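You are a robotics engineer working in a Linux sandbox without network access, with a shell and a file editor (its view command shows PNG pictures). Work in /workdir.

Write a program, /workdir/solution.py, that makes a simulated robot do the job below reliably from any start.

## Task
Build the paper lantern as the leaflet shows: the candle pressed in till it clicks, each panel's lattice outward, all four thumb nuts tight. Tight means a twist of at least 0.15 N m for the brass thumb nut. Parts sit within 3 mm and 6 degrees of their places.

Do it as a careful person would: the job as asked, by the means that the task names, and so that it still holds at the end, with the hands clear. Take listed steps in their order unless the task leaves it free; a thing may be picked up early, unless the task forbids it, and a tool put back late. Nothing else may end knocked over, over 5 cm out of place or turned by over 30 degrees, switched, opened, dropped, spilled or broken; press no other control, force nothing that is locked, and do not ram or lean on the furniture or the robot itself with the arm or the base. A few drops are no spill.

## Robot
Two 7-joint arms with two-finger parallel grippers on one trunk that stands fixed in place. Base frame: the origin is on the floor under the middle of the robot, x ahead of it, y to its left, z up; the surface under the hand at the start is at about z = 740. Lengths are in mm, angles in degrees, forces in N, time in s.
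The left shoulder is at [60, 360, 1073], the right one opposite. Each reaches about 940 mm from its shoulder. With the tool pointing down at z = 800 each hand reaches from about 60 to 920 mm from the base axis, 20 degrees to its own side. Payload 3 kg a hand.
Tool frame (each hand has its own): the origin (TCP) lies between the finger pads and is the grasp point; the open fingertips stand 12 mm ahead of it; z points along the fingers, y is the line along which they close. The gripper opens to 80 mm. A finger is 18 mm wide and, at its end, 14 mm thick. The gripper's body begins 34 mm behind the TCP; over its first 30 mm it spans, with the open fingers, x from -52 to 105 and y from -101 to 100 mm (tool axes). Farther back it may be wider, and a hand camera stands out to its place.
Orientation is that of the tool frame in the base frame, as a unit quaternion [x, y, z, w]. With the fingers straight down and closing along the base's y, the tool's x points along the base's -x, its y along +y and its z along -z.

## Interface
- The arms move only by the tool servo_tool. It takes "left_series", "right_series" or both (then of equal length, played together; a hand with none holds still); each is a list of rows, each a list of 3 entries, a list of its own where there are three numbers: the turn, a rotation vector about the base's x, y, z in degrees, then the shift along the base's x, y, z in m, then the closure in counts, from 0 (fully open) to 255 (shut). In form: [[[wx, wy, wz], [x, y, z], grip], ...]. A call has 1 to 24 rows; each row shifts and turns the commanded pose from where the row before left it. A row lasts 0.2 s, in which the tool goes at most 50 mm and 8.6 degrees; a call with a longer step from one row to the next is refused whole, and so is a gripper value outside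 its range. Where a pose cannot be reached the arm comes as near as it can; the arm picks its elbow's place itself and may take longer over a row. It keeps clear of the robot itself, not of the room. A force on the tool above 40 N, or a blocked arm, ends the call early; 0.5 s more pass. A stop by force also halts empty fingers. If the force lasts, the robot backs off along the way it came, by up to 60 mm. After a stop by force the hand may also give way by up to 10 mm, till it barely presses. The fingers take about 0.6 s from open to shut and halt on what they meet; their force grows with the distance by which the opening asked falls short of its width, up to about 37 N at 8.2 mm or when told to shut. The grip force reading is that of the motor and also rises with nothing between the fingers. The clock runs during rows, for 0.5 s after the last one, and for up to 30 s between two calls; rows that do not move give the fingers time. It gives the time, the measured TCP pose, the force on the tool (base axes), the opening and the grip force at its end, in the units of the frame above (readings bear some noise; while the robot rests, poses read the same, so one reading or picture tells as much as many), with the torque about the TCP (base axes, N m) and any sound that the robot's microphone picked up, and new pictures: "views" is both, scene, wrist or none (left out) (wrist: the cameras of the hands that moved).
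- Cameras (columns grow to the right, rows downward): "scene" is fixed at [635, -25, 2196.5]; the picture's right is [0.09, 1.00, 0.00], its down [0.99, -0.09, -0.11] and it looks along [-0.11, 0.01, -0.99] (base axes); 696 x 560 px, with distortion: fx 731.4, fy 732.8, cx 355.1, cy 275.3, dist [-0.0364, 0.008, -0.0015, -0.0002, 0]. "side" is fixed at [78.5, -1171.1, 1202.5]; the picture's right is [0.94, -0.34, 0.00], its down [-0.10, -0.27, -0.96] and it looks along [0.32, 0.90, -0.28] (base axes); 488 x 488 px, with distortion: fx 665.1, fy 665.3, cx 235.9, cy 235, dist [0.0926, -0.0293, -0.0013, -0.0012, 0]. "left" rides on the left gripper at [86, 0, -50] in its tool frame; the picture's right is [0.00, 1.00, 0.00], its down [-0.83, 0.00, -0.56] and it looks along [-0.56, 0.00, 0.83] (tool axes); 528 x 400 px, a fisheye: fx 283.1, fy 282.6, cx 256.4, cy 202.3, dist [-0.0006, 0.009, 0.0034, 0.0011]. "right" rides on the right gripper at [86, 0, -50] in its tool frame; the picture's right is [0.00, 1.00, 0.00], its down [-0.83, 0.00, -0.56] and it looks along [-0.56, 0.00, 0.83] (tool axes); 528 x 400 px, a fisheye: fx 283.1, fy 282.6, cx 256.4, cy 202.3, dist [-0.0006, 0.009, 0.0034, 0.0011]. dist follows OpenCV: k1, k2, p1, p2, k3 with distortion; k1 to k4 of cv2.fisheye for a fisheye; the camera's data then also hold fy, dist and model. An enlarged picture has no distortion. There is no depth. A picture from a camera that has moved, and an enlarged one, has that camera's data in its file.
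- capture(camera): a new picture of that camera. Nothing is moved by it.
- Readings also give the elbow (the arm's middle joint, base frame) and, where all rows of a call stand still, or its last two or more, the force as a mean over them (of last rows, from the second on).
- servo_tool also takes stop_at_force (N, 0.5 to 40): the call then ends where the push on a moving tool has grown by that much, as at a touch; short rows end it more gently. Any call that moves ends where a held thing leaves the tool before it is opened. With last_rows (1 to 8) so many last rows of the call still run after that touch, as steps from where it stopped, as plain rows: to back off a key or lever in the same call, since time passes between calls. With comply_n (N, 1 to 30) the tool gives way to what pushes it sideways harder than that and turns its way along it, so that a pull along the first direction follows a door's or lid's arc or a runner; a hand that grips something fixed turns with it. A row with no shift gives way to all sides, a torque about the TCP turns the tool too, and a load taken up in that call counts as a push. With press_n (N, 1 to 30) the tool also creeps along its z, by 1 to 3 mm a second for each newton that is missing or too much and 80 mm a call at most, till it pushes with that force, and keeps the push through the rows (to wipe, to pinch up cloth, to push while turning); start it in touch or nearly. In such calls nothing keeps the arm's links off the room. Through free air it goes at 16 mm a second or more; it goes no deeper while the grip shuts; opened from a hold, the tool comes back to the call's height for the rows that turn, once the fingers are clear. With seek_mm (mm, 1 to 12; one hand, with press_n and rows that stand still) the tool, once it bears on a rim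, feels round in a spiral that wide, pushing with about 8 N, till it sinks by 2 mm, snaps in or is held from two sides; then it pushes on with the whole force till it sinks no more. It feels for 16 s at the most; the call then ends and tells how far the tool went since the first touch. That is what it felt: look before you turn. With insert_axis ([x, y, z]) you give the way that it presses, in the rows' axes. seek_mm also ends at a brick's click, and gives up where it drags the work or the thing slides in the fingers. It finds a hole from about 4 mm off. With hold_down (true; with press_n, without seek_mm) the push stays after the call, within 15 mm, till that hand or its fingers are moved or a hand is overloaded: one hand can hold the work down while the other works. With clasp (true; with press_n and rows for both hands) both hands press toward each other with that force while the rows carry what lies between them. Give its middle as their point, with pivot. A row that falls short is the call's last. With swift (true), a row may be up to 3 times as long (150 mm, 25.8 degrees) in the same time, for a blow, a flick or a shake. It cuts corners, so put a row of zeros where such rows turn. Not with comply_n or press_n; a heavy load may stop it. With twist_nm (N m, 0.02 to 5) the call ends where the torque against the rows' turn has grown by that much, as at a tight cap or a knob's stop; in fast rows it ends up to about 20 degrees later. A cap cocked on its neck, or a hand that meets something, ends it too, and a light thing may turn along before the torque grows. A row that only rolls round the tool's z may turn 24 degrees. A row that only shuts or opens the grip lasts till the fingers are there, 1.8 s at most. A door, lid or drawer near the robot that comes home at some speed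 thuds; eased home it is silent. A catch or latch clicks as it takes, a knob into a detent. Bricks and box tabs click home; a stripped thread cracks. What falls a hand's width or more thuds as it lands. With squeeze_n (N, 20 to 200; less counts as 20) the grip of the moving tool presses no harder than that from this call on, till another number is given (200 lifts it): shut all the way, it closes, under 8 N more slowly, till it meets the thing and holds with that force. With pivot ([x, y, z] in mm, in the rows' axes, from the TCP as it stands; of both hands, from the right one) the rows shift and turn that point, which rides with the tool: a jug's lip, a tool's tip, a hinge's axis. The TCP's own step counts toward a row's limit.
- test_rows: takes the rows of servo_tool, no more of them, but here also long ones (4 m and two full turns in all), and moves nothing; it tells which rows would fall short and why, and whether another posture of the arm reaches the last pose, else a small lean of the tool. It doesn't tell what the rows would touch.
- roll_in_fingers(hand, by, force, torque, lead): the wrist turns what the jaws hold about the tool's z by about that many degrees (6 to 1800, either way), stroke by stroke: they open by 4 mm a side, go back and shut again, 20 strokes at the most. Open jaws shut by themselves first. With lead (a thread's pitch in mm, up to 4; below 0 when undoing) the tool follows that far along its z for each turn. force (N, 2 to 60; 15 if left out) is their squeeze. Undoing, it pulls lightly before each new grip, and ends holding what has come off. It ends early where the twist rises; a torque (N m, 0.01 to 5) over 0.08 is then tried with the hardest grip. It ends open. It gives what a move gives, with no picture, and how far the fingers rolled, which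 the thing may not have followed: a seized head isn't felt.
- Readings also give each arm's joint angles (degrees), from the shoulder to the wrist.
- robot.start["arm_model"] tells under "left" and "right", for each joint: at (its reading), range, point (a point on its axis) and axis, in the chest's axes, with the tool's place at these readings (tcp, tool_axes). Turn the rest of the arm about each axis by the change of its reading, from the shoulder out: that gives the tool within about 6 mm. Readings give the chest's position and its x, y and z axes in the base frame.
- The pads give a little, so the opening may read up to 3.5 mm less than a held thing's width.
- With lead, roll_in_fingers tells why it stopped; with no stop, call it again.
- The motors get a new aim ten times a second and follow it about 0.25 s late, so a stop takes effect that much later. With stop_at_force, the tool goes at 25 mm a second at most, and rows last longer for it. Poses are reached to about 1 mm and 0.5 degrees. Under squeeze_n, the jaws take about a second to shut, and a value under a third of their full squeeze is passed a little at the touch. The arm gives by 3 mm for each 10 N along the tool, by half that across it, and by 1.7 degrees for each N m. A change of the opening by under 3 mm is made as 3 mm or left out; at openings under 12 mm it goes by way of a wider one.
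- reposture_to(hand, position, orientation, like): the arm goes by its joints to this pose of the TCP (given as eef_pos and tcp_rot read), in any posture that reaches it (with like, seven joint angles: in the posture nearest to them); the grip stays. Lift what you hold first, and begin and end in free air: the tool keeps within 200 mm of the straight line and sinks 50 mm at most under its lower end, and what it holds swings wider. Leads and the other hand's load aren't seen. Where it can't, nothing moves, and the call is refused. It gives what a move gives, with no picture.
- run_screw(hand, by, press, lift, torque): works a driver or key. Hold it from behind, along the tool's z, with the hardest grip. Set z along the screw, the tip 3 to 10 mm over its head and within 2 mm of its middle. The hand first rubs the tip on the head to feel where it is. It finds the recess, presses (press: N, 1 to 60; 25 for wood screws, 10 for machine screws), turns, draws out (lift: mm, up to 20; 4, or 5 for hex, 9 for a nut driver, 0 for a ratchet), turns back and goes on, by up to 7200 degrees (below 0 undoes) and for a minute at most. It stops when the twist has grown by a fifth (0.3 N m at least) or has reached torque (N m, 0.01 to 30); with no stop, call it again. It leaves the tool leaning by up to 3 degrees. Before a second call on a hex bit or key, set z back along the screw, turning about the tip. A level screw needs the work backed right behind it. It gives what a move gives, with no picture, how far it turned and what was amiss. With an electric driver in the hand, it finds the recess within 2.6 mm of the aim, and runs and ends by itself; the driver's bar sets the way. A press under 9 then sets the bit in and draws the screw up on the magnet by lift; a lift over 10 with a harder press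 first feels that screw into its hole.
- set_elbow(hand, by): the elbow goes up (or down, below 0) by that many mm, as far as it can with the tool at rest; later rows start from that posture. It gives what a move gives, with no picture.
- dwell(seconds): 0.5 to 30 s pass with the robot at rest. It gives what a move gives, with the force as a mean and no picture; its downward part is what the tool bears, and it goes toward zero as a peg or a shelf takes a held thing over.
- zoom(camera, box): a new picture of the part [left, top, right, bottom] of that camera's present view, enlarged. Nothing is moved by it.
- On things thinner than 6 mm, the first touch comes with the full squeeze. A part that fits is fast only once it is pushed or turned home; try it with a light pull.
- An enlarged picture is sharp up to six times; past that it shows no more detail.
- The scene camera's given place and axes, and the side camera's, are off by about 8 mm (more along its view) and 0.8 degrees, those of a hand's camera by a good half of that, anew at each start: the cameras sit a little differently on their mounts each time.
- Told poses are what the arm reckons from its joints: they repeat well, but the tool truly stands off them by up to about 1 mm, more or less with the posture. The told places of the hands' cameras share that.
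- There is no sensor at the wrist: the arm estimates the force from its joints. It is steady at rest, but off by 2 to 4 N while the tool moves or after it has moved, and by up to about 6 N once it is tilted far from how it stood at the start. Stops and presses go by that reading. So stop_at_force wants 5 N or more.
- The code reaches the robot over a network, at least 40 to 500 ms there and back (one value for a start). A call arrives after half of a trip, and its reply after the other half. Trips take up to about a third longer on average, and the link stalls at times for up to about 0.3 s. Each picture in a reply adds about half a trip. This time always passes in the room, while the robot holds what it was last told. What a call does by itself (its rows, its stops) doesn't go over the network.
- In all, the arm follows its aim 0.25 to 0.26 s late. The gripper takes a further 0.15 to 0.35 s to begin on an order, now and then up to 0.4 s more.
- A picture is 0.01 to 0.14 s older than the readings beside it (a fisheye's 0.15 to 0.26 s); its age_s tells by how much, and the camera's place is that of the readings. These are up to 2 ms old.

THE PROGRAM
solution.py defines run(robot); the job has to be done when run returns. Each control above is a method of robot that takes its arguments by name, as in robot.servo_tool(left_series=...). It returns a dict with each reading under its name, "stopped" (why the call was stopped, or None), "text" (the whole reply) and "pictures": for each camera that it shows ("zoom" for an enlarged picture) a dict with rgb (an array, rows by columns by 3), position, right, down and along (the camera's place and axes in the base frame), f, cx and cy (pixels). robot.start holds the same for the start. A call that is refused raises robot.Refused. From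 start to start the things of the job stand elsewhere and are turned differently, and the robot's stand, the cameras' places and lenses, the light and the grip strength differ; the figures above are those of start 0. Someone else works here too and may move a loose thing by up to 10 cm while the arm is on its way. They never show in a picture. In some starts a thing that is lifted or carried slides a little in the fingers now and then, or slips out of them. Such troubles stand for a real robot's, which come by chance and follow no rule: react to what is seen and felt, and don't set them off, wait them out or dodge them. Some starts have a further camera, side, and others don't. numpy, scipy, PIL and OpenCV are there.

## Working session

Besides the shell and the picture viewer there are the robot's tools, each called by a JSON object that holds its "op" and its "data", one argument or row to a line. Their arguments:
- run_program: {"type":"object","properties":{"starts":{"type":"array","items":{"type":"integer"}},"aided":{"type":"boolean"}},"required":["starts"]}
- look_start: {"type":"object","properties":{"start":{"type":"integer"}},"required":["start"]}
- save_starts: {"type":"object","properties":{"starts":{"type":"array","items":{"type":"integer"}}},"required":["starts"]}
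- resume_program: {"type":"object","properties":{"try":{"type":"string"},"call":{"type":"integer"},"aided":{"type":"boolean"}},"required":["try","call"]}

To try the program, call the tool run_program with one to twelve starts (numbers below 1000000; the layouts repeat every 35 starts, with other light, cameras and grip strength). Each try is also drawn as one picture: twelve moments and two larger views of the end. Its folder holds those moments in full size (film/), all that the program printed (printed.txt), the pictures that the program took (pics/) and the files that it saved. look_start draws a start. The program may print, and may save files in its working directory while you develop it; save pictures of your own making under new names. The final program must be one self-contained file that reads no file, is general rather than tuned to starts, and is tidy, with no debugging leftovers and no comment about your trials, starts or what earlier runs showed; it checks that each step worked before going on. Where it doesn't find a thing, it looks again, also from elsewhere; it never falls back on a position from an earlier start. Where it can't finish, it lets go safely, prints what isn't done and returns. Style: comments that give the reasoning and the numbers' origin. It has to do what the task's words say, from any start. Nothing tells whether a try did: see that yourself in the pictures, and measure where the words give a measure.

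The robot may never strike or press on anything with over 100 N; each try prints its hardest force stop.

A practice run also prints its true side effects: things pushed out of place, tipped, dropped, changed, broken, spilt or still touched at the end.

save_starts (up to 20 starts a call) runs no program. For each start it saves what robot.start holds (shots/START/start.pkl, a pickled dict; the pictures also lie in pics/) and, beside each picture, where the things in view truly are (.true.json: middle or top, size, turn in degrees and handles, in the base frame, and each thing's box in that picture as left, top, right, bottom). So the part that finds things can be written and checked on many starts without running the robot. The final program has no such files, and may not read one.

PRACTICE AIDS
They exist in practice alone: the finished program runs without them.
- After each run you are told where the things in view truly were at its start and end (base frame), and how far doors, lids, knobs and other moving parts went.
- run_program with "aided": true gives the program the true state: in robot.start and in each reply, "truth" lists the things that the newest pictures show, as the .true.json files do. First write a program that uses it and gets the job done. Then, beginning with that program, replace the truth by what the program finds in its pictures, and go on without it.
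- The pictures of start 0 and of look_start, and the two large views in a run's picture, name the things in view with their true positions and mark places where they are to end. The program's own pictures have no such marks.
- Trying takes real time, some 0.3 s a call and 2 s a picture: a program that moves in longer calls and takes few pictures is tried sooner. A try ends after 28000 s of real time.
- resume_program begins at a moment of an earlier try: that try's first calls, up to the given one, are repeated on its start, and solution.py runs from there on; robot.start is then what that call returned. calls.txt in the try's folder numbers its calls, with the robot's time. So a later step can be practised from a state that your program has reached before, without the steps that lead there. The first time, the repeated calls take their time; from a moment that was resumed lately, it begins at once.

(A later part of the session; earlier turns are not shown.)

View /workdir/m.png

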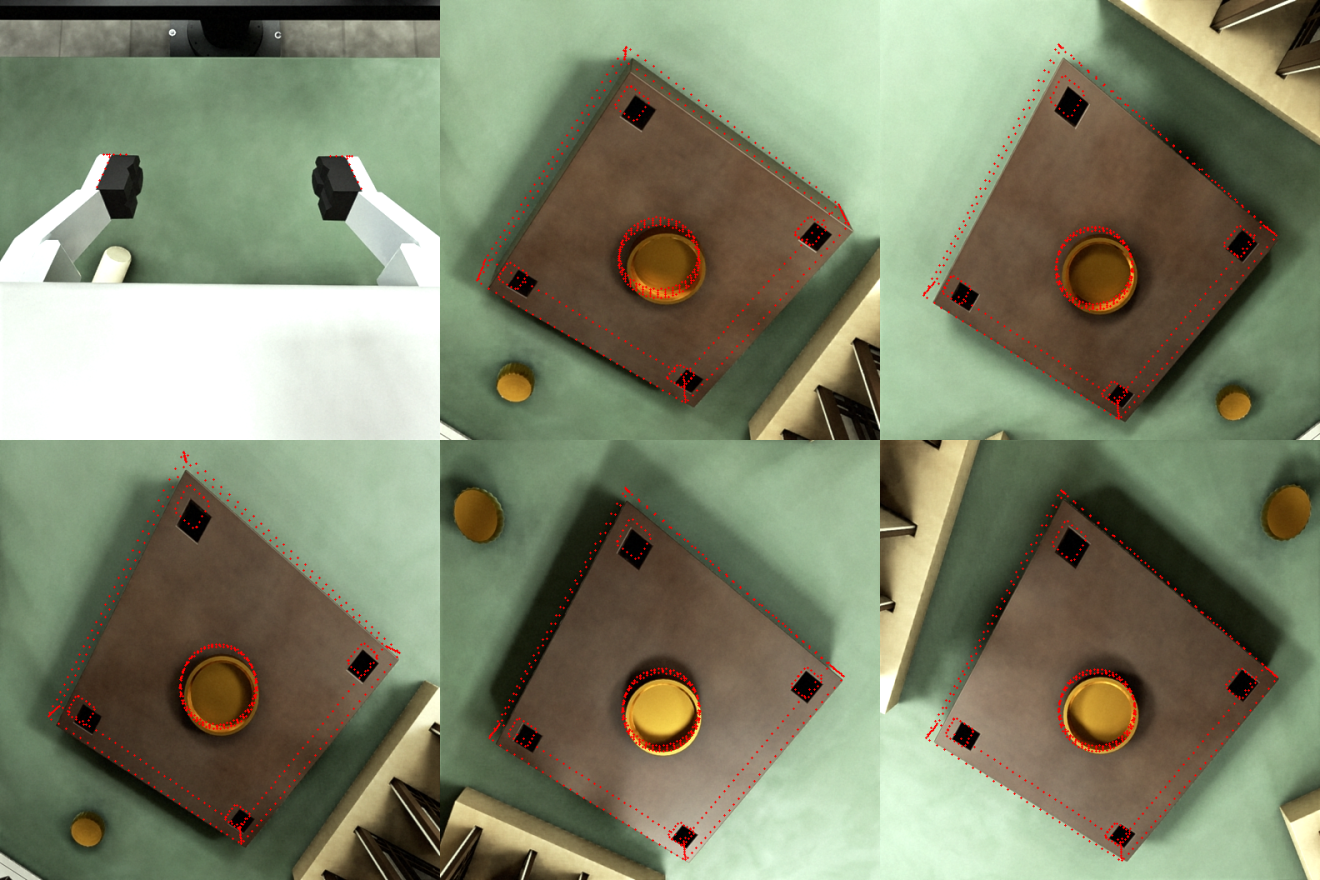

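```bash
cd /workdir && ls && wc -l src/*
```

```text
build.py
cam.py
dev.py
devlayer.py
e1.py
e10.py
e11.py
e12.py
e13.py
e2.py
e20.py
e21.py
e22.py
e23.py
e24.py
e3.py
e4.py
e5.py
e6.py
e7.py
e8.py
e9.py
ed.py
exp.py
explib.py
final_a.py
go.sh
leaf.pkl
lg.sh
lib0.py
m.png
mont.py
o1.txt
pics
runs
shots
solution.py
src
src_ctx10
src_ctx11
src_ctx12
src_ctx13
src_ctx14
src_ctx15
src_ctx16
src_ctx5
src_ctx7
src_ctx8
src_ctx9
st.sh
start0
sv.py
t1.py
t_acc.py
t_acs.py
t_cal.py
t_cal2.py
t_cl.py
t_cov.py
t_cs.py
t_d2.py
t_d3.py
t_d4.py
t_dbg.py
t_e.py
t_fd.py
t_fing.py
t_fing2.py
t_fl.py
t_g128.py
t_h.py
t_lat.py
t_lat2.py
t_lat3.py
t_lay.py
t_leaf.py
t_lo.py
t_mc.py
t_n.py
t_nut.py
t_pan.py
t_plan.py
t_reach.py
t_srch.py
t_st.py
t_survey.py
t_sv.py
t_tips.py
t_unused.py
t_x.py
truth.py
tw.py
view
x_resume.py
x_survey.py
   230 src/a_geometry.py
   153 src/b_camera.py
   328 src/c_vision.py
   259 src/d_arm.py
   214 src/e_plan.py
   423 src/f_bench.py
   655 src/g_job.py
   190 src/h_flat.py
   356 src/i_lantern.py
  2808 total
```

```bash
cd /workdir && cat src/f_bench.py
```

```text
# ---------------------------------------------------------------------------------------------
# What is where on the table
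# ---------------------------------------------------------------------------------------------

ON_TABLE = (5, 5, 0.4, 0, 0, 4)   # a single picture tells heights less well than the arm does
# How far a part may be off its place in what holds it, along and about its own axes.
PLAY = {"post": (0.5, 0.5, 0, 0.5, 0.5, 2), "panel": (2, 0.5, 0, 2, 0, 1), "frame": (1, 1, 0, 0, 0, 1),
        "candle": (1, 1, 0, 1, 1, 0), "nut": (0.5, 0.5, 0, 0, 0, 0)}
# The ways in which a part can come to lie.
RESTING = {"base": [pose()], "frame": [pose()], "candle": [pose(pitch=90), pose()], "post": [pose(pitch=90), pose()],
           "panel": [pose(roll=90), pose(), pose(pitch=90)], "nut": [pose(), pose(roll=180), pose(pitch=90)]}
LARGE = ("base", "frame", "post stand", "panel stand")
SEEN = 0.55   # the share of its edges that a part shows where it truly is; a wrong place gives 0.3 or less
SURE = 0.8    # with this share, no better place need be looked for


class Bench:
    """The parts, the room around them, and the arms' ways through it."""

    def __init__(self, robot):
        self.robot = robot
        self.arms = [Arm(robot, "right"), Arm(robot, "left")]
        self.things = []
        self.heights = np.zeros(GRID.shape[:2])      # of whatever else stands on the table, cell by cell
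        self.clutter = np.empty((0, 3))              # its surface
        self.table = np.ones(GRID.shape[:2], bool)   # the cells that are bare, or bear one of the things
        self.bare = self.table.copy()                # those that no view shows as anything but bare
        self.field = self.table.copy()               # the cells where the middle of a part may be
        self.overview = []
        self.base = None
        self.calibrated = self.surveyed = False

    def of_kind(self, kind):
        return [thing for thing in self.things if thing.kind == kind]

    def group(self, thing):
        return [thing] + [other for other in self.things if other.sits_in(thing)]

    def others(self, thing):
        return [other for other in self.things if other is not thing and not other.sits_in(thing)]

    def load(self, arm):
        return next((thing for thing in self.things if thing.holder is arm.hand), None)

    def surfaces(self, things):
        return np.concatenate([self.clutter] + [apply(thing.pose, solid.surface) for thing in things for solid in thing.solids])

    def obstacles(self, without=None):
        return self.surfaces(self.others(without))

    # ---- Ways

    def go(self, arm, goal):
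        """An arm that falls short gets a better posture and a second try."""
        if not (arm.stuck or arm.flipped()):
            try:
                return self.go_by_rows(arm, goal)
            except Setback:
                if not arm.stuck:
                    raise
        self.unwind(arm)
        return self.go_by_rows(arm, goal)

    def go_by_rows(self, arm, goal):
        if np.linalg.norm(goal[:3, 3] - arm.aim[:3, 3]) < 6 and np.linalg.norm(turn_between(goal, arm.aim)) < 4:
            return
        load = self.load(arm)
        grip = None if load is None else inverse(load.place)
        opening = max(arm.opening, 80 * (1 - arm.closure / 255))
        way = route(arm, arm.aim, goal, opening, self.obstacles(arm.hand), load, grip)
        if way is None:
            raise Setback(f"the {arm.name} arm has no clear way")
        arm.travel(way)

    def unwind(self, arm):
        """By its joints to its parking place. It begins high up, as the tool may sink by 50 mm and
        stray by 200."""
        hang = 50 + (35 if self.load(arm) is None else 130)
        lowest = CLEAR_HEIGHT + hang
        if arm.aim[2, 3] < lowest:
            arm.follow([arm.pulled_in(T) for T in line(arm.aim, raised(arm.aim, lowest + 40 - arm.aim[2, 3]), 20)])
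            arm.aim = arm.hand.pose
        obstacles = self.obstacles(arm.hand)
        near = cdist(obstacles[:, :2], np.linspace(arm.aim[:2, 3], arm.parking[:2, 3], 10)).min(1) < 310
        if arm.aim[2, 3] < min(obstacles[near, 2].max(initial=TABLE) + hang, lowest):
            raise Setback(f"the {arm.name} arm can't rise")
        arm.reposture(raised(arm.parking, max(lowest - arm.parking[2, 3], 0)))

    def park(self, arm):
        self.go(arm, arm.parking)
        if arm.wound_up():
            self.unwind(arm)

    def use(self, arm):
        for other in self.arms:
            if other is not arm:
                self.park(other)
        return arm

    def nearest_arm(self, T):
        return min(self.arms, key=lambda arm: np.linalg.norm(T[:2, 3] - arm.shoulder[:2]))

    # ---- Looking around

    def look_around(self, shift=0):
        """Wide views of all the table from high up: each hand looks at its own side, into the
        distance and at the middle."""
        views = []
        for arm in self.arms:
            self.use(arm)
            for x, y, lean in ((560, 290, -20), (740, 230, 0), (630, 50, -20)):
                self.go(arm, arm.pulled_in(tool(x - shift, (y + shift) * arm.side, 1200, lean=lean)))
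                views.append(arm.look())
        return views

    def chart(self, smallest):
        """Whatever the overview shows neither as table nor as a known thing, and at least this wide,
        is foreign."""
        green, shown = [], []
        for view in self.overview:
            rows, columns, seen = view.look_up(grid_at(TABLE), view.uncovered(self.things))
            green.append(seen & (view.materials[rows, columns, GREEN] > 0.5))
            shown.append(seen)
        bare = np.any(green, 0)
        self.bare = bare & (np.sum(green, 0) == np.sum(shown, 0))
        shown = np.any(shown, 0)
        foreign = ndimage.binary_opening(shown & ~bare, np.ones([int(smallest / CELL)] * 2))
        near_things = np.any([self.gap_to(thing) < 30 for thing in self.things], 0)
        patches = ndimage.label(ndimage.binary_opening(bare, np.ones((5, 5))))[0]
        top = np.argwhere(patches == 1 + np.bincount(patches.ravel(), minlength=2)[1:].argmax())
        top = self.filled(top) & ~foreign
        self.table = top & (shown | near_things)
        if smallest > 60:   # wider than the small parts, which may be yet to find
            self.field = ndimage.binary_erosion(top, iterations=4)
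        # Neither shadows, nor nuts, nor the floor before the table are in the way.
        self.raise_clutter(ndimage.binary_opening(foreign, np.ones((10, 10))) & (np.cumsum(bare, 0) > 10))

    def raise_clutter(self, cells):
        """The height of what covers these cells isn't seen. The leaflet, the one thing over 280 mm
        wide, rises from its near edge at 60 degrees and to 280 mm; the rest is taken to be like it,
        but 90 mm high at its edge."""
        rows = np.arange(len(GRID))[:, None]
        heights = 90 + 1.75 * CELL * (rows - np.maximum.accumulate(rows * ~cells, 0))
        leaflet = ndimage.binary_opening(cells, np.ones((16, 56)))
        columns = np.flatnonzero(leaflet.any(0))[12:-12]
        if len(columns):
            edge = np.polyval(np.polyfit(columns, cells[:, columns].argmax(0), 1), np.arange(cells.shape[1]))
            heights = np.where(ndimage.binary_dilation(leaflet, iterations=20), 30 + 1.75 * CELL * (rows - edge).clip(0), heights)
        self.heights = np.minimum(heights, 280) * cells
        heights = self.heights[::3, ::3]
        inner = ndimage.minimum_filter(heights, 3)
        self.clutter = np.concatenate([grid_at(TABLE + z)[::3, ::3][(heights >= z) & (inner < z + 20)]
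                                       for z in range(10, 290, 20)])

    @staticmethod
    def filled(cells):
        """The cells within the convex outline of these."""
        outline = cv2.convexHull(np.round(cells[:, ::-1]).astype(np.int32).copy())
        return cv2.fillConvexPoly(np.zeros(GRID.shape[:2], np.uint8), outline, 1) > 0

    def gap_to(self, thing):
        """From each cell to the thing's outline, as seen from above."""
        return ndimage.distance_transform_edt(~self.filled((thing.corners()[:, :2] - GRID[0, 0]) / CELL)) * CELL

    def survey(self):
        """Finds the base, learns from it how the cameras sit, then finds the rest from large to small."""
        self.things, self.calibrated = [], False
        self.overview = self.look_around()
        self.chart(200)
        self.base = self.add(Thing("base", pose(z=TABLE)))
        for arm in self.arms[::-1]:
            self.view_fingertips(self.use(arm))
            self.calibrate(arm)
        self.calibrated = True
        post_stand, panel_stand = Thing("post stand", pose(z=TABLE)), Thing("panel stand", pose(z=TABLE, yaw=-90))
        self.add(post_stand, *[Thing("post", place, post_stand) for place in POST_HOLES])
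        self.add(panel_stand, *[Thing("panel", place, panel_stand) for place in PANEL_SLOTS])
        self.add(Thing("frame", pose(z=TABLE)))
        self.chart(75)
        self.add(Thing("candle", pose(z=TABLE) @ LYING))
        for _ in range(4):   # a nut that the posts hide is looked for again when its turn comes
            nut = Thing("nut", pose(z=TABLE))
            if self.spot(self.overview, nut, self.field):
                self.things.append(nut)
        self.chart(20)
        self.surveyed = True

    def backdrop(self, T, points, cells, things):
        """The share of these points (tool frame) that a hand's camera sees against these cells."""
        origin = (T @ MOUNT)[:3, 3]
        rays = unit(apply(T, points) - origin)
        spots = origin + rays * ((TABLE - origin[2]) / rays[:, 2:])
        return (cells[cell_at(spots)] & (cast(origin, rays, things)[0] == GREEN)).mean()

    def view_fingertips(self, arm):
        """A camera sits on its mount some 5 mm and half a degree off what is told. Its own
        fingertips show it where it is. The tool leans back to have the bare table behind them."""
        arm.open_to(70)
        around = [(9, side * y, z) for side in (-1, 1) for y in range(28, 58, 4) for z in range(-10, 22, 4)]
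        places = [tool(x, y * arm.side, 1030, lean=-40) for x in range(350, 650, 40) for y in range(0, 500, 40)]
        places = [T for T in places if arm.reaches(T) and room(arm, T, 70, self.obstacles()) > 30]
        for _ in range(3):
            best = max(places, key=lambda T: self.backdrop(T, around, self.bare, self.things))
            places = [T for T in places if distance(T, best) > 70]
            self.go(arm, best)
            arm.mount.pose = MOUNT
            arm.own_view = view = arm.zoom(fingertips(arm.hand.pose, arm.opening).corners(), 25)
            arm.tips, view.screens = fingertips(view.tool, arm.opening), []
            fits = []
            # From a first guess that is far off, the pads' other facets pass for the edges sought.
            for across, along in product((0, -5, 5), (0, -8, 8, -16, 16)):
                arm.mount.pose = MOUNT @ pose(across, 0, along)
                fits.append((fit([view], [(arm.mount, (4, 4, 4, 0, 0, 1), np.eye(4))], [], 12, [arm.tips])[0], arm.mount.pose))
            share, arm.mount.pose = max(fits, key=lambda entry: entry[0])
            if share > SURE:
                return
        raise Setback(f"the {arm.name} camera doesn't show its fingertips plainly")

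    def calibrate(self, arm):
        """Views of the base from all sides, from near and far, show how the camera is turned."""
        views = []
        low = 985 if self.calibrated else 1040   # at first the tall things are not known
        for lookout in ((0, 1120, 200), (90, low), (0, low, 60), (-90, low), (-180, 1050)):
            self.go(arm, arm.lookout(self.base.middle(), *lookout))
            views.append(arm.zoom(self.base.corners()))
        self.base.settle()
        before = arm.mount.pose
        turn, shift = (arm.mount, (0, 0, 0, 0.6, 0.6, 0.2), np.eye(4)), (arm.mount, (4, 4, 4, 0, 0, 0), np.eye(4))
        for span in (12, 2):
            agreement = [fit(views, [(self.base, (5, 5, 0, 0, 0, 3)), turn], self.things, span, [self.base])[0],
                         fit([arm.own_view], [shift], [], 2, [arm.tips])[0]]
        if min(agreement) < SEEN:
            arm.mount.pose = before
            raise Setback(f"the {arm.name} camera's views don't agree")

    # ---- Finding and measuring one thing

    def measure(self, views, thing, span=6, least=SEEN):
        """Fits the thing, and what it stands in, to the views; gives the share of its edges that
        they show there, or 0 if that is too little."""
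        chain = [thing]
        while chain[-1].holder is not None:
            chain.append(chain[-1].holder)
        root = chain.pop()
        if root.kind.endswith("stand"):   # the neighbours lean within their play too
            chain = self.group(root)[1:]
        movers = [root, *chain]
        parts = [thing] + [part for part in self.group(root) if part is not thing]
        start, best = root.place, (0.0, [part.place for part in movers])
        # A panel leans to one side of its slot or the other, by as much as it is thick at its top.
        for lean in (0, -2, 2) if thing.kind == "panel" and root.kind == "panel stand" else (0,):
            root.place = start
            for part in movers:
                part.settle()
            thing.place = thing.place @ pose(roll=lean)
            unknowns = [(root, (4,) * 6 if root.aloft else ON_TABLE, pose(*root.middle()))]
            unknowns += [(part, PLAY[part.kind]) for part in chain]
            share = fit(views, unknowns, self.things, span, parts)[0]
            root.settle()
            if share > max(least, best[0]):
                best = share, [part.place for part in movers]
            if share > SURE:
                break
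        for part, place in zip(movers, best[1]):
            part.place = place
        return best[0]

    def spot(self, views, thing, where):
        """Searches these cells for a thing that stands on the table; tells whether it is there."""
        others, best = self.others(thing), (0.0, thing.pose)
        least = 0.75 if thing.kind in ("candle", "nut") else 0.65   # few edges are more easily matched by chance
        for other in others:
            if other.holder is None and other.kind != "frame":
                where = where & (self.gap_to(other) > CELL)
        # The leaflet may hide a thing from one camera, and from far off the two differ by a few mm.
        each = [[view for view in views if view.mount is arm.mount] for arm in self.arms]
        for some in [views] + each * all(each):
            for _ in search(some, self.group(thing), others, where):
                for own in filter(None, each[::-self.nearest_arm(thing.pose).side]):
                    share = self.measure(own, thing, 8, least)
                    if share > SURE:
                        return True
                    if share > best[0]:
                        best = share, thing.pose
            if best[0]:
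                break
        thing.pose = best[1]
        return best[0] > 0

    def add(self, thing, *contents):
        """Finds a new thing in the overview, or else in views from elsewhere."""
        self.things += [thing, *contents]
        try:
            if not self.spot(self.overview, thing, self.field):
                self.find_anywhere(thing)
        except Setback:
            del self.things[self.things.index(thing):]
            raise
        thing.home = thing.place
        return thing

    def find_anywhere(self, thing):
        for shift in (100, -60):
            if self.spot(self.look_around(shift), thing, self.field):
                return
        raise Setback(f"the {thing.kind} is not to be seen")

    def find_again(self, arm, thing):
        """For a thing that isn't where it was: someone may have moved it by up to 100 mm."""
        while thing.holder is not None:
            thing = thing.holder
        middle, views = thing.middle(), []
        near = self.field & cells_near(middle, 160)
        for turn in (0, -70, 70):
            self.go(arm, arm.lookout(middle, turn, 1120))
            views.append(arm.look())
            if self.spot(views, thing, near):
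                return
        small = thing.kind not in LARGE
        if small:   # it may have toppled
            self.miss(thing)
        if small or self.load(arm):
            raise Setback(f"the {thing.kind} is not where it was")
        self.find_anywhere(thing)

    # ---- Finding a part that has fallen

    def miss(self, thing):
        """Till it is found, its model lies on the floor, where it is in nobody's way."""
        middle = thing.middle()
        if thing.holder in self.things:
            thing.seats = [Seat(thing.home, thing.holder)]
        thing.holder, thing.place = None, pose(*middle[:2])

    def missing(self):
        return [thing for thing in self.things if thing.pose[2, 3] == 0]

    def views_from(self, lookouts, sight=None):
        """Views from those of these lookouts that the arm nearest to them gets to."""
        arm, views = self.use(self.nearest_arm(pose(*np.mean([lookout[0] for lookout in lookouts], 0)))), []
        for lookout in lookouts:
            place = arm.lookout(*lookout)
            if arm.reaches(place) and place[0, 3] > 260 and room(arm, place, 80, self.obstacles()) > 5:
                self.go(arm, place)
                views.append(arm.look() if sight is None else arm.zoom(sight, 20))
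        return views

    def surprise(self, view, things, kind):
        """For each pixel and material, how much likelier that is than what these things would show
        there, 0 where the view shows the hand, the clutter or the floor; and how far off they are."""
        origin, rays = view.camera[:3, 3], view.lens.rays() @ view.camera[:3, :3].T
        expected, reach = cast(origin, rays, [*things, *view.screens])
        for height in range(0, 281, 40):
            cells = cell_at(origin + rays * min(TABLE + height - origin[2], 0) / rays[:, 2:].clip(None, -0.01))
            expected[(expected == GREEN) & (self.heights[cells] > height if height else ~self.table[cells])] = HAND
        expected, reach = expected.reshape(*view.rgb.shape[:2], 1), reach.reshape(view.rgb.shape[:2])
        odds = view.materials - np.take_along_axis(view.materials, expected, -1)
        if kind == "panel":   # either face may show, and paper in shade is pale: so is much of the lantern
            odds[..., [WHITE, DARK]] = odds[..., [WHITE, DARK, PALE]].max(-1, keepdims=True)
            odds *= np.isin(expected, (GREEN, PALE))
        return odds * (expected != HAND), reach

    def close_views(self, middle, sight):
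        height = max(middle[2] + 150, 985 + 80 * (np.ptp(sight, axis=0).max() > 100))
        return self.views_from([(middle, turn, height, 60) for turn in (30, -50, -130)], sight)

    def clashes(self, thing):
        """Whether much of the thing would be inside others, whose edges may pass for its own."""
        points = (thing.corners() + thing.middle()) / 2
        inside = [(apply(inverse(other.pose), points) @ solid.normals.T < solid.offsets + 0.5).all(1)
                  for other in self.others(thing) for solid in other.solids]
        return np.any(inside, 0).mean() > 0.2

    def identify(self, thing):
        """Looks closely at what may be the thing and tries each way of lying; tells whether one fits."""
        middle, sight = thing.middle(), thing.corners()
        self.miss(thing)
        views = self.close_views(middle, sight)
        surprises = [self.surprise(view, self.things, thing.kind) for view in views]
        best = (0.7, None, False)
        for thing.aloft in (False, True):
            for rest in RESTING[thing.kind] if views and best[0] < 0.85 else []:
                hunt(views, surprises, thing, rest, cells_near(middle, 25), thing.aloft)
                for thing.place in [thing.place] + [thing.place @ pose(yaw=180)] * (thing.kind == "panel"):
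                    share = self.measure(views, thing, 5) - 0.05 * thing.aloft
                    if (share > best[0] and thing.corners()[:, 2].min() > TABLE - 2.5 and not self.clashes(thing)
                            and not (thing.kind == "nut" and shows_hole(views, thing, self.things))):
                        best = share, thing.pose, thing.aloft
        thing.place, thing.aloft = pose(*middle[:2]) if best[1] is None else best[1], best[2]
        return best[1] is not None

    def look_for(self, thing):
        """Finds a missing part: in a seat, or else ever farther from where it was lost."""
        lost, decoys = thing.place, []
        point = lost[:3, 3]
        for radius, lookouts in ((220, [(point, turn, 1080) for turn in (30, -50, -130)]),
                                 (380, [(point + (140 * i, 140 * j, 0), -30, 1100) for i, j in CORNERS]), (900, None)):
            views = self.views_from(lookouts) if lookouts else self.look_around()
            alike = [view for view in views if view.mount is views[0].mount]
            for other in self.things if views and radius < 300 else []:   # what is near may have been shifted
                if other.kind in LARGE and other.holder is None and other is not thing and distance(other.pose, lost) < 300:
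                    self.measure(alike, other, 14, 0.7)
            for seat in thing.seats if views else []:
                thing.sit(seat)
                share = self.measure(alike, thing, 8, 0.45)
                if share > SURE or share and self.measure(self.close_views(thing.middle(), thing.corners()), thing, 5, 0.65):
                    return True
            for _ in range(3 if views else 0):
                thing.holder, thing.place = None, lost
                surprises = [self.surprise(view, self.things + decoys, thing.kind) for view in views]
                score, thing.place = max(((hunt(views, surprises, thing, rest, self.field & cells_near(point, radius), True),
                                           thing.place) for rest in RESTING[thing.kind]), key=lambda entry: entry[0])
                decoy = Thing(thing.kind, thing.place)
                if score < 0.3:
                    break
                if self.identify(thing):
                    for seat in thing.seats:   # a nut this near to a stud's middle is on it
                        if thing.kind == "nut" and np.linalg.norm(thing.pose[:3, 3] - seat.pose[:3, 3]) < 13:
                            thing.sit(seat)
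                    return True
                decoys.append(decoy)
            thing.holder, thing.place = None, lost
        return False
```

```bash
cd /workdir && cat t_cal.py && cat sv.py && cat src/b_camera.py
```

```text
from sv import *
import tw
run=sys.argv[1]; i=int(run.split('start')[1])
b=replay(run)
f0=tw.fit
store=[]
def fit2(views,unk,things,span,parts=None):
    r=f0(views,unk,things,span,parts); 
    if len(views)==5: store.append(views)
    if len(views)!=1 or span!=12 or '-v' in sys.argv: print(len(views),span,r[0].round(2),[pp(inverse(MOUNT)@a.mount.pose) for a in b.arms],b.base and pp(b.base.pose))
    else: print(r[0].round(2),pp(inverse(MOUNT)@unk[0][0].pose))
    return r
tw.fit=fit2
try: b.survey()
except (Setback,IndexError) as e: print(e)
V=store[-1]; a=b.arms[0]
print('truth',[pp(w.pose) for w in tworld(i%35) if w.kind=='base'])
base0=b.base.pose.copy(); m0=a.mount.pose.copy()
def drw(v,t,k=1):
    im=np.clip(v.rgb,0,255).astype(np.uint8)[:,:,::-1].copy()
    for u,w in v.project(apply(t.pose,t.edge_points)): cv2.circle(im,(int(round(u)),int(round(w))),1,(0,0,255),-1)
    return im
ims=[drw(a.own_view,a.tips)]+[drw(v,b.base) for v in V]
from mont import mont
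mont(ims,'m.png',3,440)
for it in range(3):
    r=f0(V,[(b.base,(5,5,0,0,0,3)),(a.mount,(4,4,4,1,1,1),np.eye(4))],b.things,12,[b.base]); print('all free',r,pp(inverse(MOUNT)@a.mount.pose),pp(b.base.pose))
# offline survey replay helper
from tw import *
import tw,sys,os,re,time
np.set_printoptions(precision=2,suppress=True,linewidth=220)
def pp(T): return '(%.1f %.1f %.1f|%.2f %.2f %.2f)'%(*T[:3,3],*Rotation.from_matrix(T[:3,:3]).as_euler('xyz',degrees=True))
def replay(run,cls=None):
    i=int(run.split('start')[1]); fs=[f for f in sorted(glob.glob(f'runs/{run}/pics/*.png'),key=lambda f:int(f.split('/')[-1].split('_')[0])) if '/000_' not in f][:18]
    if run.startswith('027'): fs[4],fs[5]=fs[5],fs[4]; fs[10],fs[11]=fs[11],fs[10]
    class R: start=pickle.load(open(f'shots/{i%35}/start.pkl','rb'))
    b=(cls or Bench)(R); b.out=[]; b.go=lambda *a:None; b.find_again=lambda a,t: b.out.append('AGAIN '+t.kind)
    def nowhere(t): raise Setback('no '+t.kind)
    b.find_anywhere=nowhere
    if int(run[:3])<30: b.look_around=lambda: [b.arms[k//2].look() for k in range(4)]
    for a in b.arms:
        a.look=lambda a=a: a.view(loadpic(fs.pop(0))); a.zoom=lambda *x,a=a: a.view(loadpic(fs.pop(0))); a.open_to=lambda w,a=a: setattr(a,'opening',w+.1)
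    return b
def load_state(f,cls=None,robot=None):
    D=pickle.load(open(f,'rb'))
    class R: start=pickle.load(open('shots/0/start.pkl','rb'))
    b=(cls or Lantern)(robot or R); T=[]
    for k,p,h,ho,fi in D['things']:
        t=Thing(k,p); t.home=h; T.append(t)
    for t,(k,p,h,ho,fi) in zip(T,D['things']):
        t.holder=None if ho is None else (T[ho] if isinstance(ho,int) else [a.hand for a in b.arms if a.name==ho][0])
        if fi: b.fitted.append(t)
    for t,al in zip(T,D.get('aloft',[])): t.aloft=al
    for t in T:
        if t.holder is None: t.home=t.place
    b.way_made=True; b.things=T; b.base=b.of_kind('base')[0]
    for a,(m,bal,aim,cl,lens) in zip(b.arms,D['arms']):
        a.mount.pose=m; a.balance=bal; a.aim=aim; a.hand.pose=aim; a.closure=cl; a.opening=80*(1-cl/255); a.lens=Lens.__new__(Lens); vars(a.lens).update(lens)
    b.clutter,b.table,b.field,b.work_spot,b.panels_sorted=D['clutter'].astype(float),D['table'],D['field'],D['work'],D['sorted']; b.calibrated=b.surveyed=True
    h=np.zeros(GRID.shape[:2]); np.maximum.at(h,cell_at(b.clutter),b.clutter[:,2]-740); b.raise_clutter(D['heights']>0 if 'heights' in D else ndimage.binary_opening(ndimage.maximum_filter(h,3)>0,np.ones((10,10))))
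    return b
def pics_after(run,call):
    "picture files taken after this call, in order"
    C=[l.split() for l in open(f'runs/{run}/calls.txt')]; C=[int(c[0]) for c in C if c and c[-1] in('capture','zoom')]
    fs=[f for f in sorted(glob.glob(f'runs/{run}/pics/*.png'),key=lambda f:int(f.split('/')[-1].split('_')[0])) if '/000_' not in f]
    return [f for c,f in zip(C[::-1],fs[::-1]) if c>call][::-1]
# ---------------------------------------------------------------------------------------------
# Pictures
# ---------------------------------------------------------------------------------------------

# The hand camera on its mount as it is told (columns: right, down, along, place in the tool frame).
MOUNT = pose(86.3, 0, -50, yaw=90, roll=-34.22)

# Pictures are scaled so that the table has this colour. Each material then has a typical
# log(R/G), log(G/B) and log(G/table's G); the first two rise in shade. Per material: the three
# means, the slopes of the first two against the third, and the three spreads.
TABLE_COLOUR = np.array([120.0, 145.0, 115.0])
COLOURS = np.array([
    [-0.18, 0.22, -0.10, 0.00, -0.03, 0.030, 0.06, 0.45],   # GREEN
    [0.26, 0.30, -1.10, -0.12, -0.13, 0.085, 0.09, 0.60],   # DARK
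    [0.29, 0.48, -0.50, -0.17, -0.25, 0.055, 0.08, 0.45],   # WOOD
    [0.07, 0.32, 0.10, -0.09, -0.17, 0.040, 0.06, 0.40],    # PALE
    [0.42, 1.30, -1.00, -0.10, 0.00, 0.200, 0.42, 0.65],    # BRASS
    [-0.03, 0.10, 0.45, -0.03, -0.20, 0.040, 0.07, 0.30],   # WHITE
    [0.00, 0.10, -2.30, 0.00, 0.00, 0.150, 0.18, 0.65],     # BLACK
], np.float32)


def likelihoods(rgb):
    """How well each colour suits each material; the last entry stands for anything else."""
    red, green, blue = np.moveaxis(np.log(rgb + 4), -1, 0)[..., None]
    shade = green - np.log(np.float32(TABLE_COLOUR[1])) - COLOURS[:, 2]
    misfit = (((red - green - COLOURS[:, 0] - COLOURS[:, 3] * shade) / COLOURS[:, 5]) ** 2
              + ((green - blue - COLOURS[:, 1] - COLOURS[:, 4] * shade) / COLOURS[:, 6]) ** 2
              + (shade / COLOURS[:, 7]) ** 2)
    density = (1 + misfit / 8) ** -5.5 / COLOURS[:, 5:].prod(1)
    return np.concatenate([density, np.full_like(red, 0.3)], -1)


def told_pose(picture):
    T = np.eye(4)
    T[:3, :3] = Rotation.from_matrix(np.c_[picture["right"], picture["down"], picture["along"]]).as_matrix()
    T[:3, 3] = picture["position"]
    return T


def colour_balance(picture):
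    """The gains that give the table its colour, from a wide picture that it fills for the most part."""
    rgb = picture["rgb"][40:280, 100:-100].reshape(-1, 3).astype(float) + 1
    greenish = (rgb[:, 1] > 1.01 * rgb[:, 0]) & (rgb[:, 1] > 1.12 * rgb[:, 2])
    return TABLE_COLOUR / np.median(rgb[greenish] if greenish.mean() > 0.1 else rgb, axis=0)


class Lens:
    """Maps points in the camera's axes to pixels (of the fisheye, or of an enlargement)."""

    def __init__(self, picture):
        self.focal = np.array([picture["f"], picture.get("fy", picture["f"])])
        self.middle = np.array([picture["cx"], picture["cy"]])
        self.size = np.array(picture["rgb"].shape[1::-1])
        self.fisheye = picture["dist"] if picture.get("model") == "fisheye" else None

    def project(self, points):
        radius = np.maximum(np.hypot(points[..., 0], points[..., 1]), 1e-9)
        angle = np.arctan2(radius, points[..., 2])
        if self.fisheye is None:
            spread = np.tan(np.minimum(angle, 1.5))
        else:
            spread = angle * np.polyval([*self.fisheye[::-1], 1], angle ** 2)
        return self.middle + self.focal * points[..., :2] * (spread / radius)[..., None]

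    def rays(self):
        """The direction of each pixel, row after row."""
        flat = (np.indices(self.size).T.reshape(-1, 2) - self.middle) / self.focal
        angles = np.linspace(0, 1.4, 200)
        spreads = (self.project(np.c_[np.sin(angles), 0 * angles, np.cos(angles)])[:, 0] - self.middle[0]) / self.focal[0]
        angle = np.interp(np.linalg.norm(flat, axis=1), spreads, angles)
        return np.c_[unit(flat) * np.sin(angle)[:, None], np.cos(angle)]


class View:
    """A hand camera's picture with its colour cast taken out, and where the camera was."""

    def __init__(self, picture, mount, balance, screens):
        self.lens = Lens(picture)
        self.tool = told_pose(picture) @ inverse(MOUNT)
        self.mount = mount
        self.rgb = (picture["rgb"] * balance).astype(np.float32)
        self.screens = [Thing("hand", self.tool, solids=screens)]   # the hand hides things too
        self._materials = None

    @property
    def camera(self):
        return self.tool @ self.mount.pose

    @property
    def materials(self):
        """For each pixel, the chance that it shows each material."""
        if self._materials is None:
            odds = likelihoods(cv2.GaussianBlur(self.rgb, (0, 0), 0.7))
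            self._materials = odds / odds.sum(-1, keepdims=True)
        return self._materials

    def project(self, points):
        return self.lens.project(apply(inverse(self.camera), points))

    def shows(self, pixels):
        inside = ((pixels >= 1) & (pixels <= self.lens.size - 2)).all(-1)
        if self.lens.fisheye is not None:   # the fisheye's corners are black
            inside &= np.linalg.norm((pixels - self.lens.middle) / self.lens.focal, axis=-1) < 1.05
        return inside

    def colours(self, pixels):
        """Pixels come as rows by columns by 2."""
        grid = pixels.astype(np.float32)
        return cv2.remap(self.rgb, grid[..., 0], grid[..., 1], cv2.INTER_LINEAR, borderMode=cv2.BORDER_REPLICATE)

    def cast(self, points, things):
        origin = self.camera[:3, 3]
        return cast(origin, unit(points - origin), [*things, *self.screens])

    def uncovered(self, things):
        """The pixels that neither the hand nor one of these things takes up."""
        free = np.ones(self.rgb.shape[:2], np.uint8)
        for thing in [*things, *self.screens]:
            for solid in thing.solids:
                points = apply(inverse(self.camera) @ thing.pose, np.r_[solid.corners, solid.edge_points])
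                points = points[points[:, 2] > 0.2 * np.linalg.norm(points, axis=1)]
                if len(points) > 2:
                    cv2.fillConvexPoly(free, cv2.convexHull(np.round(self.lens.project(points)).astype(np.int32)), 0)
        return free > 0

    def look_up(self, points, uncovered):
        """The pixel (row, column) of each point, and whether the picture tells anything there."""
        pixels = self.project(points)
        columns, rows = np.moveaxis(np.clip(np.round(pixels), 0, self.lens.size - 1).astype(int), -1, 0)
        return rows, columns, self.shows(pixels) & uncovered[rows, columns]


def hand_solids(opening):
    """A cover for what the camera sees of its own hand."""
    solids = [box(HAND, 60, 210, (-100, -29))]
    for side in (-1, 1):
        inner = side * opening / 2
        solids += [box(HAND, 18.4, (inner, inner + side * 14.5), (-7, 11)),
                   box(HAND, 23, (inner + side * 7, inner + side * 28), (-34, -5))]
    return solids


def fingertips(T, opening):
    """The black pads and the white ends of the fingers behind them. Only the edges around the
    faces toward the camera are plain enough to measure."""
    tips = Thing("fingertips", T, solids=[
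        box(material, 18, side * (opening / 2 + np.array(depths)), (-5, 10.35))
        for side in (-1, 1) for material, depths in ((BLACK, (0.3, 9.6)), (WHITE, (9.6, 13.9)))])
    x, y, z = tips.edge_points.T
    plain = (x > 8.9) & (np.abs(y) > opening / 2 + 2) & (np.abs(y) < opening / 2 + 13) & (z > -4)
    tips.edge_points, tips.edge_tangents = tips.edge_points[plain], tips.edge_tangents[plain]
    return tips
```

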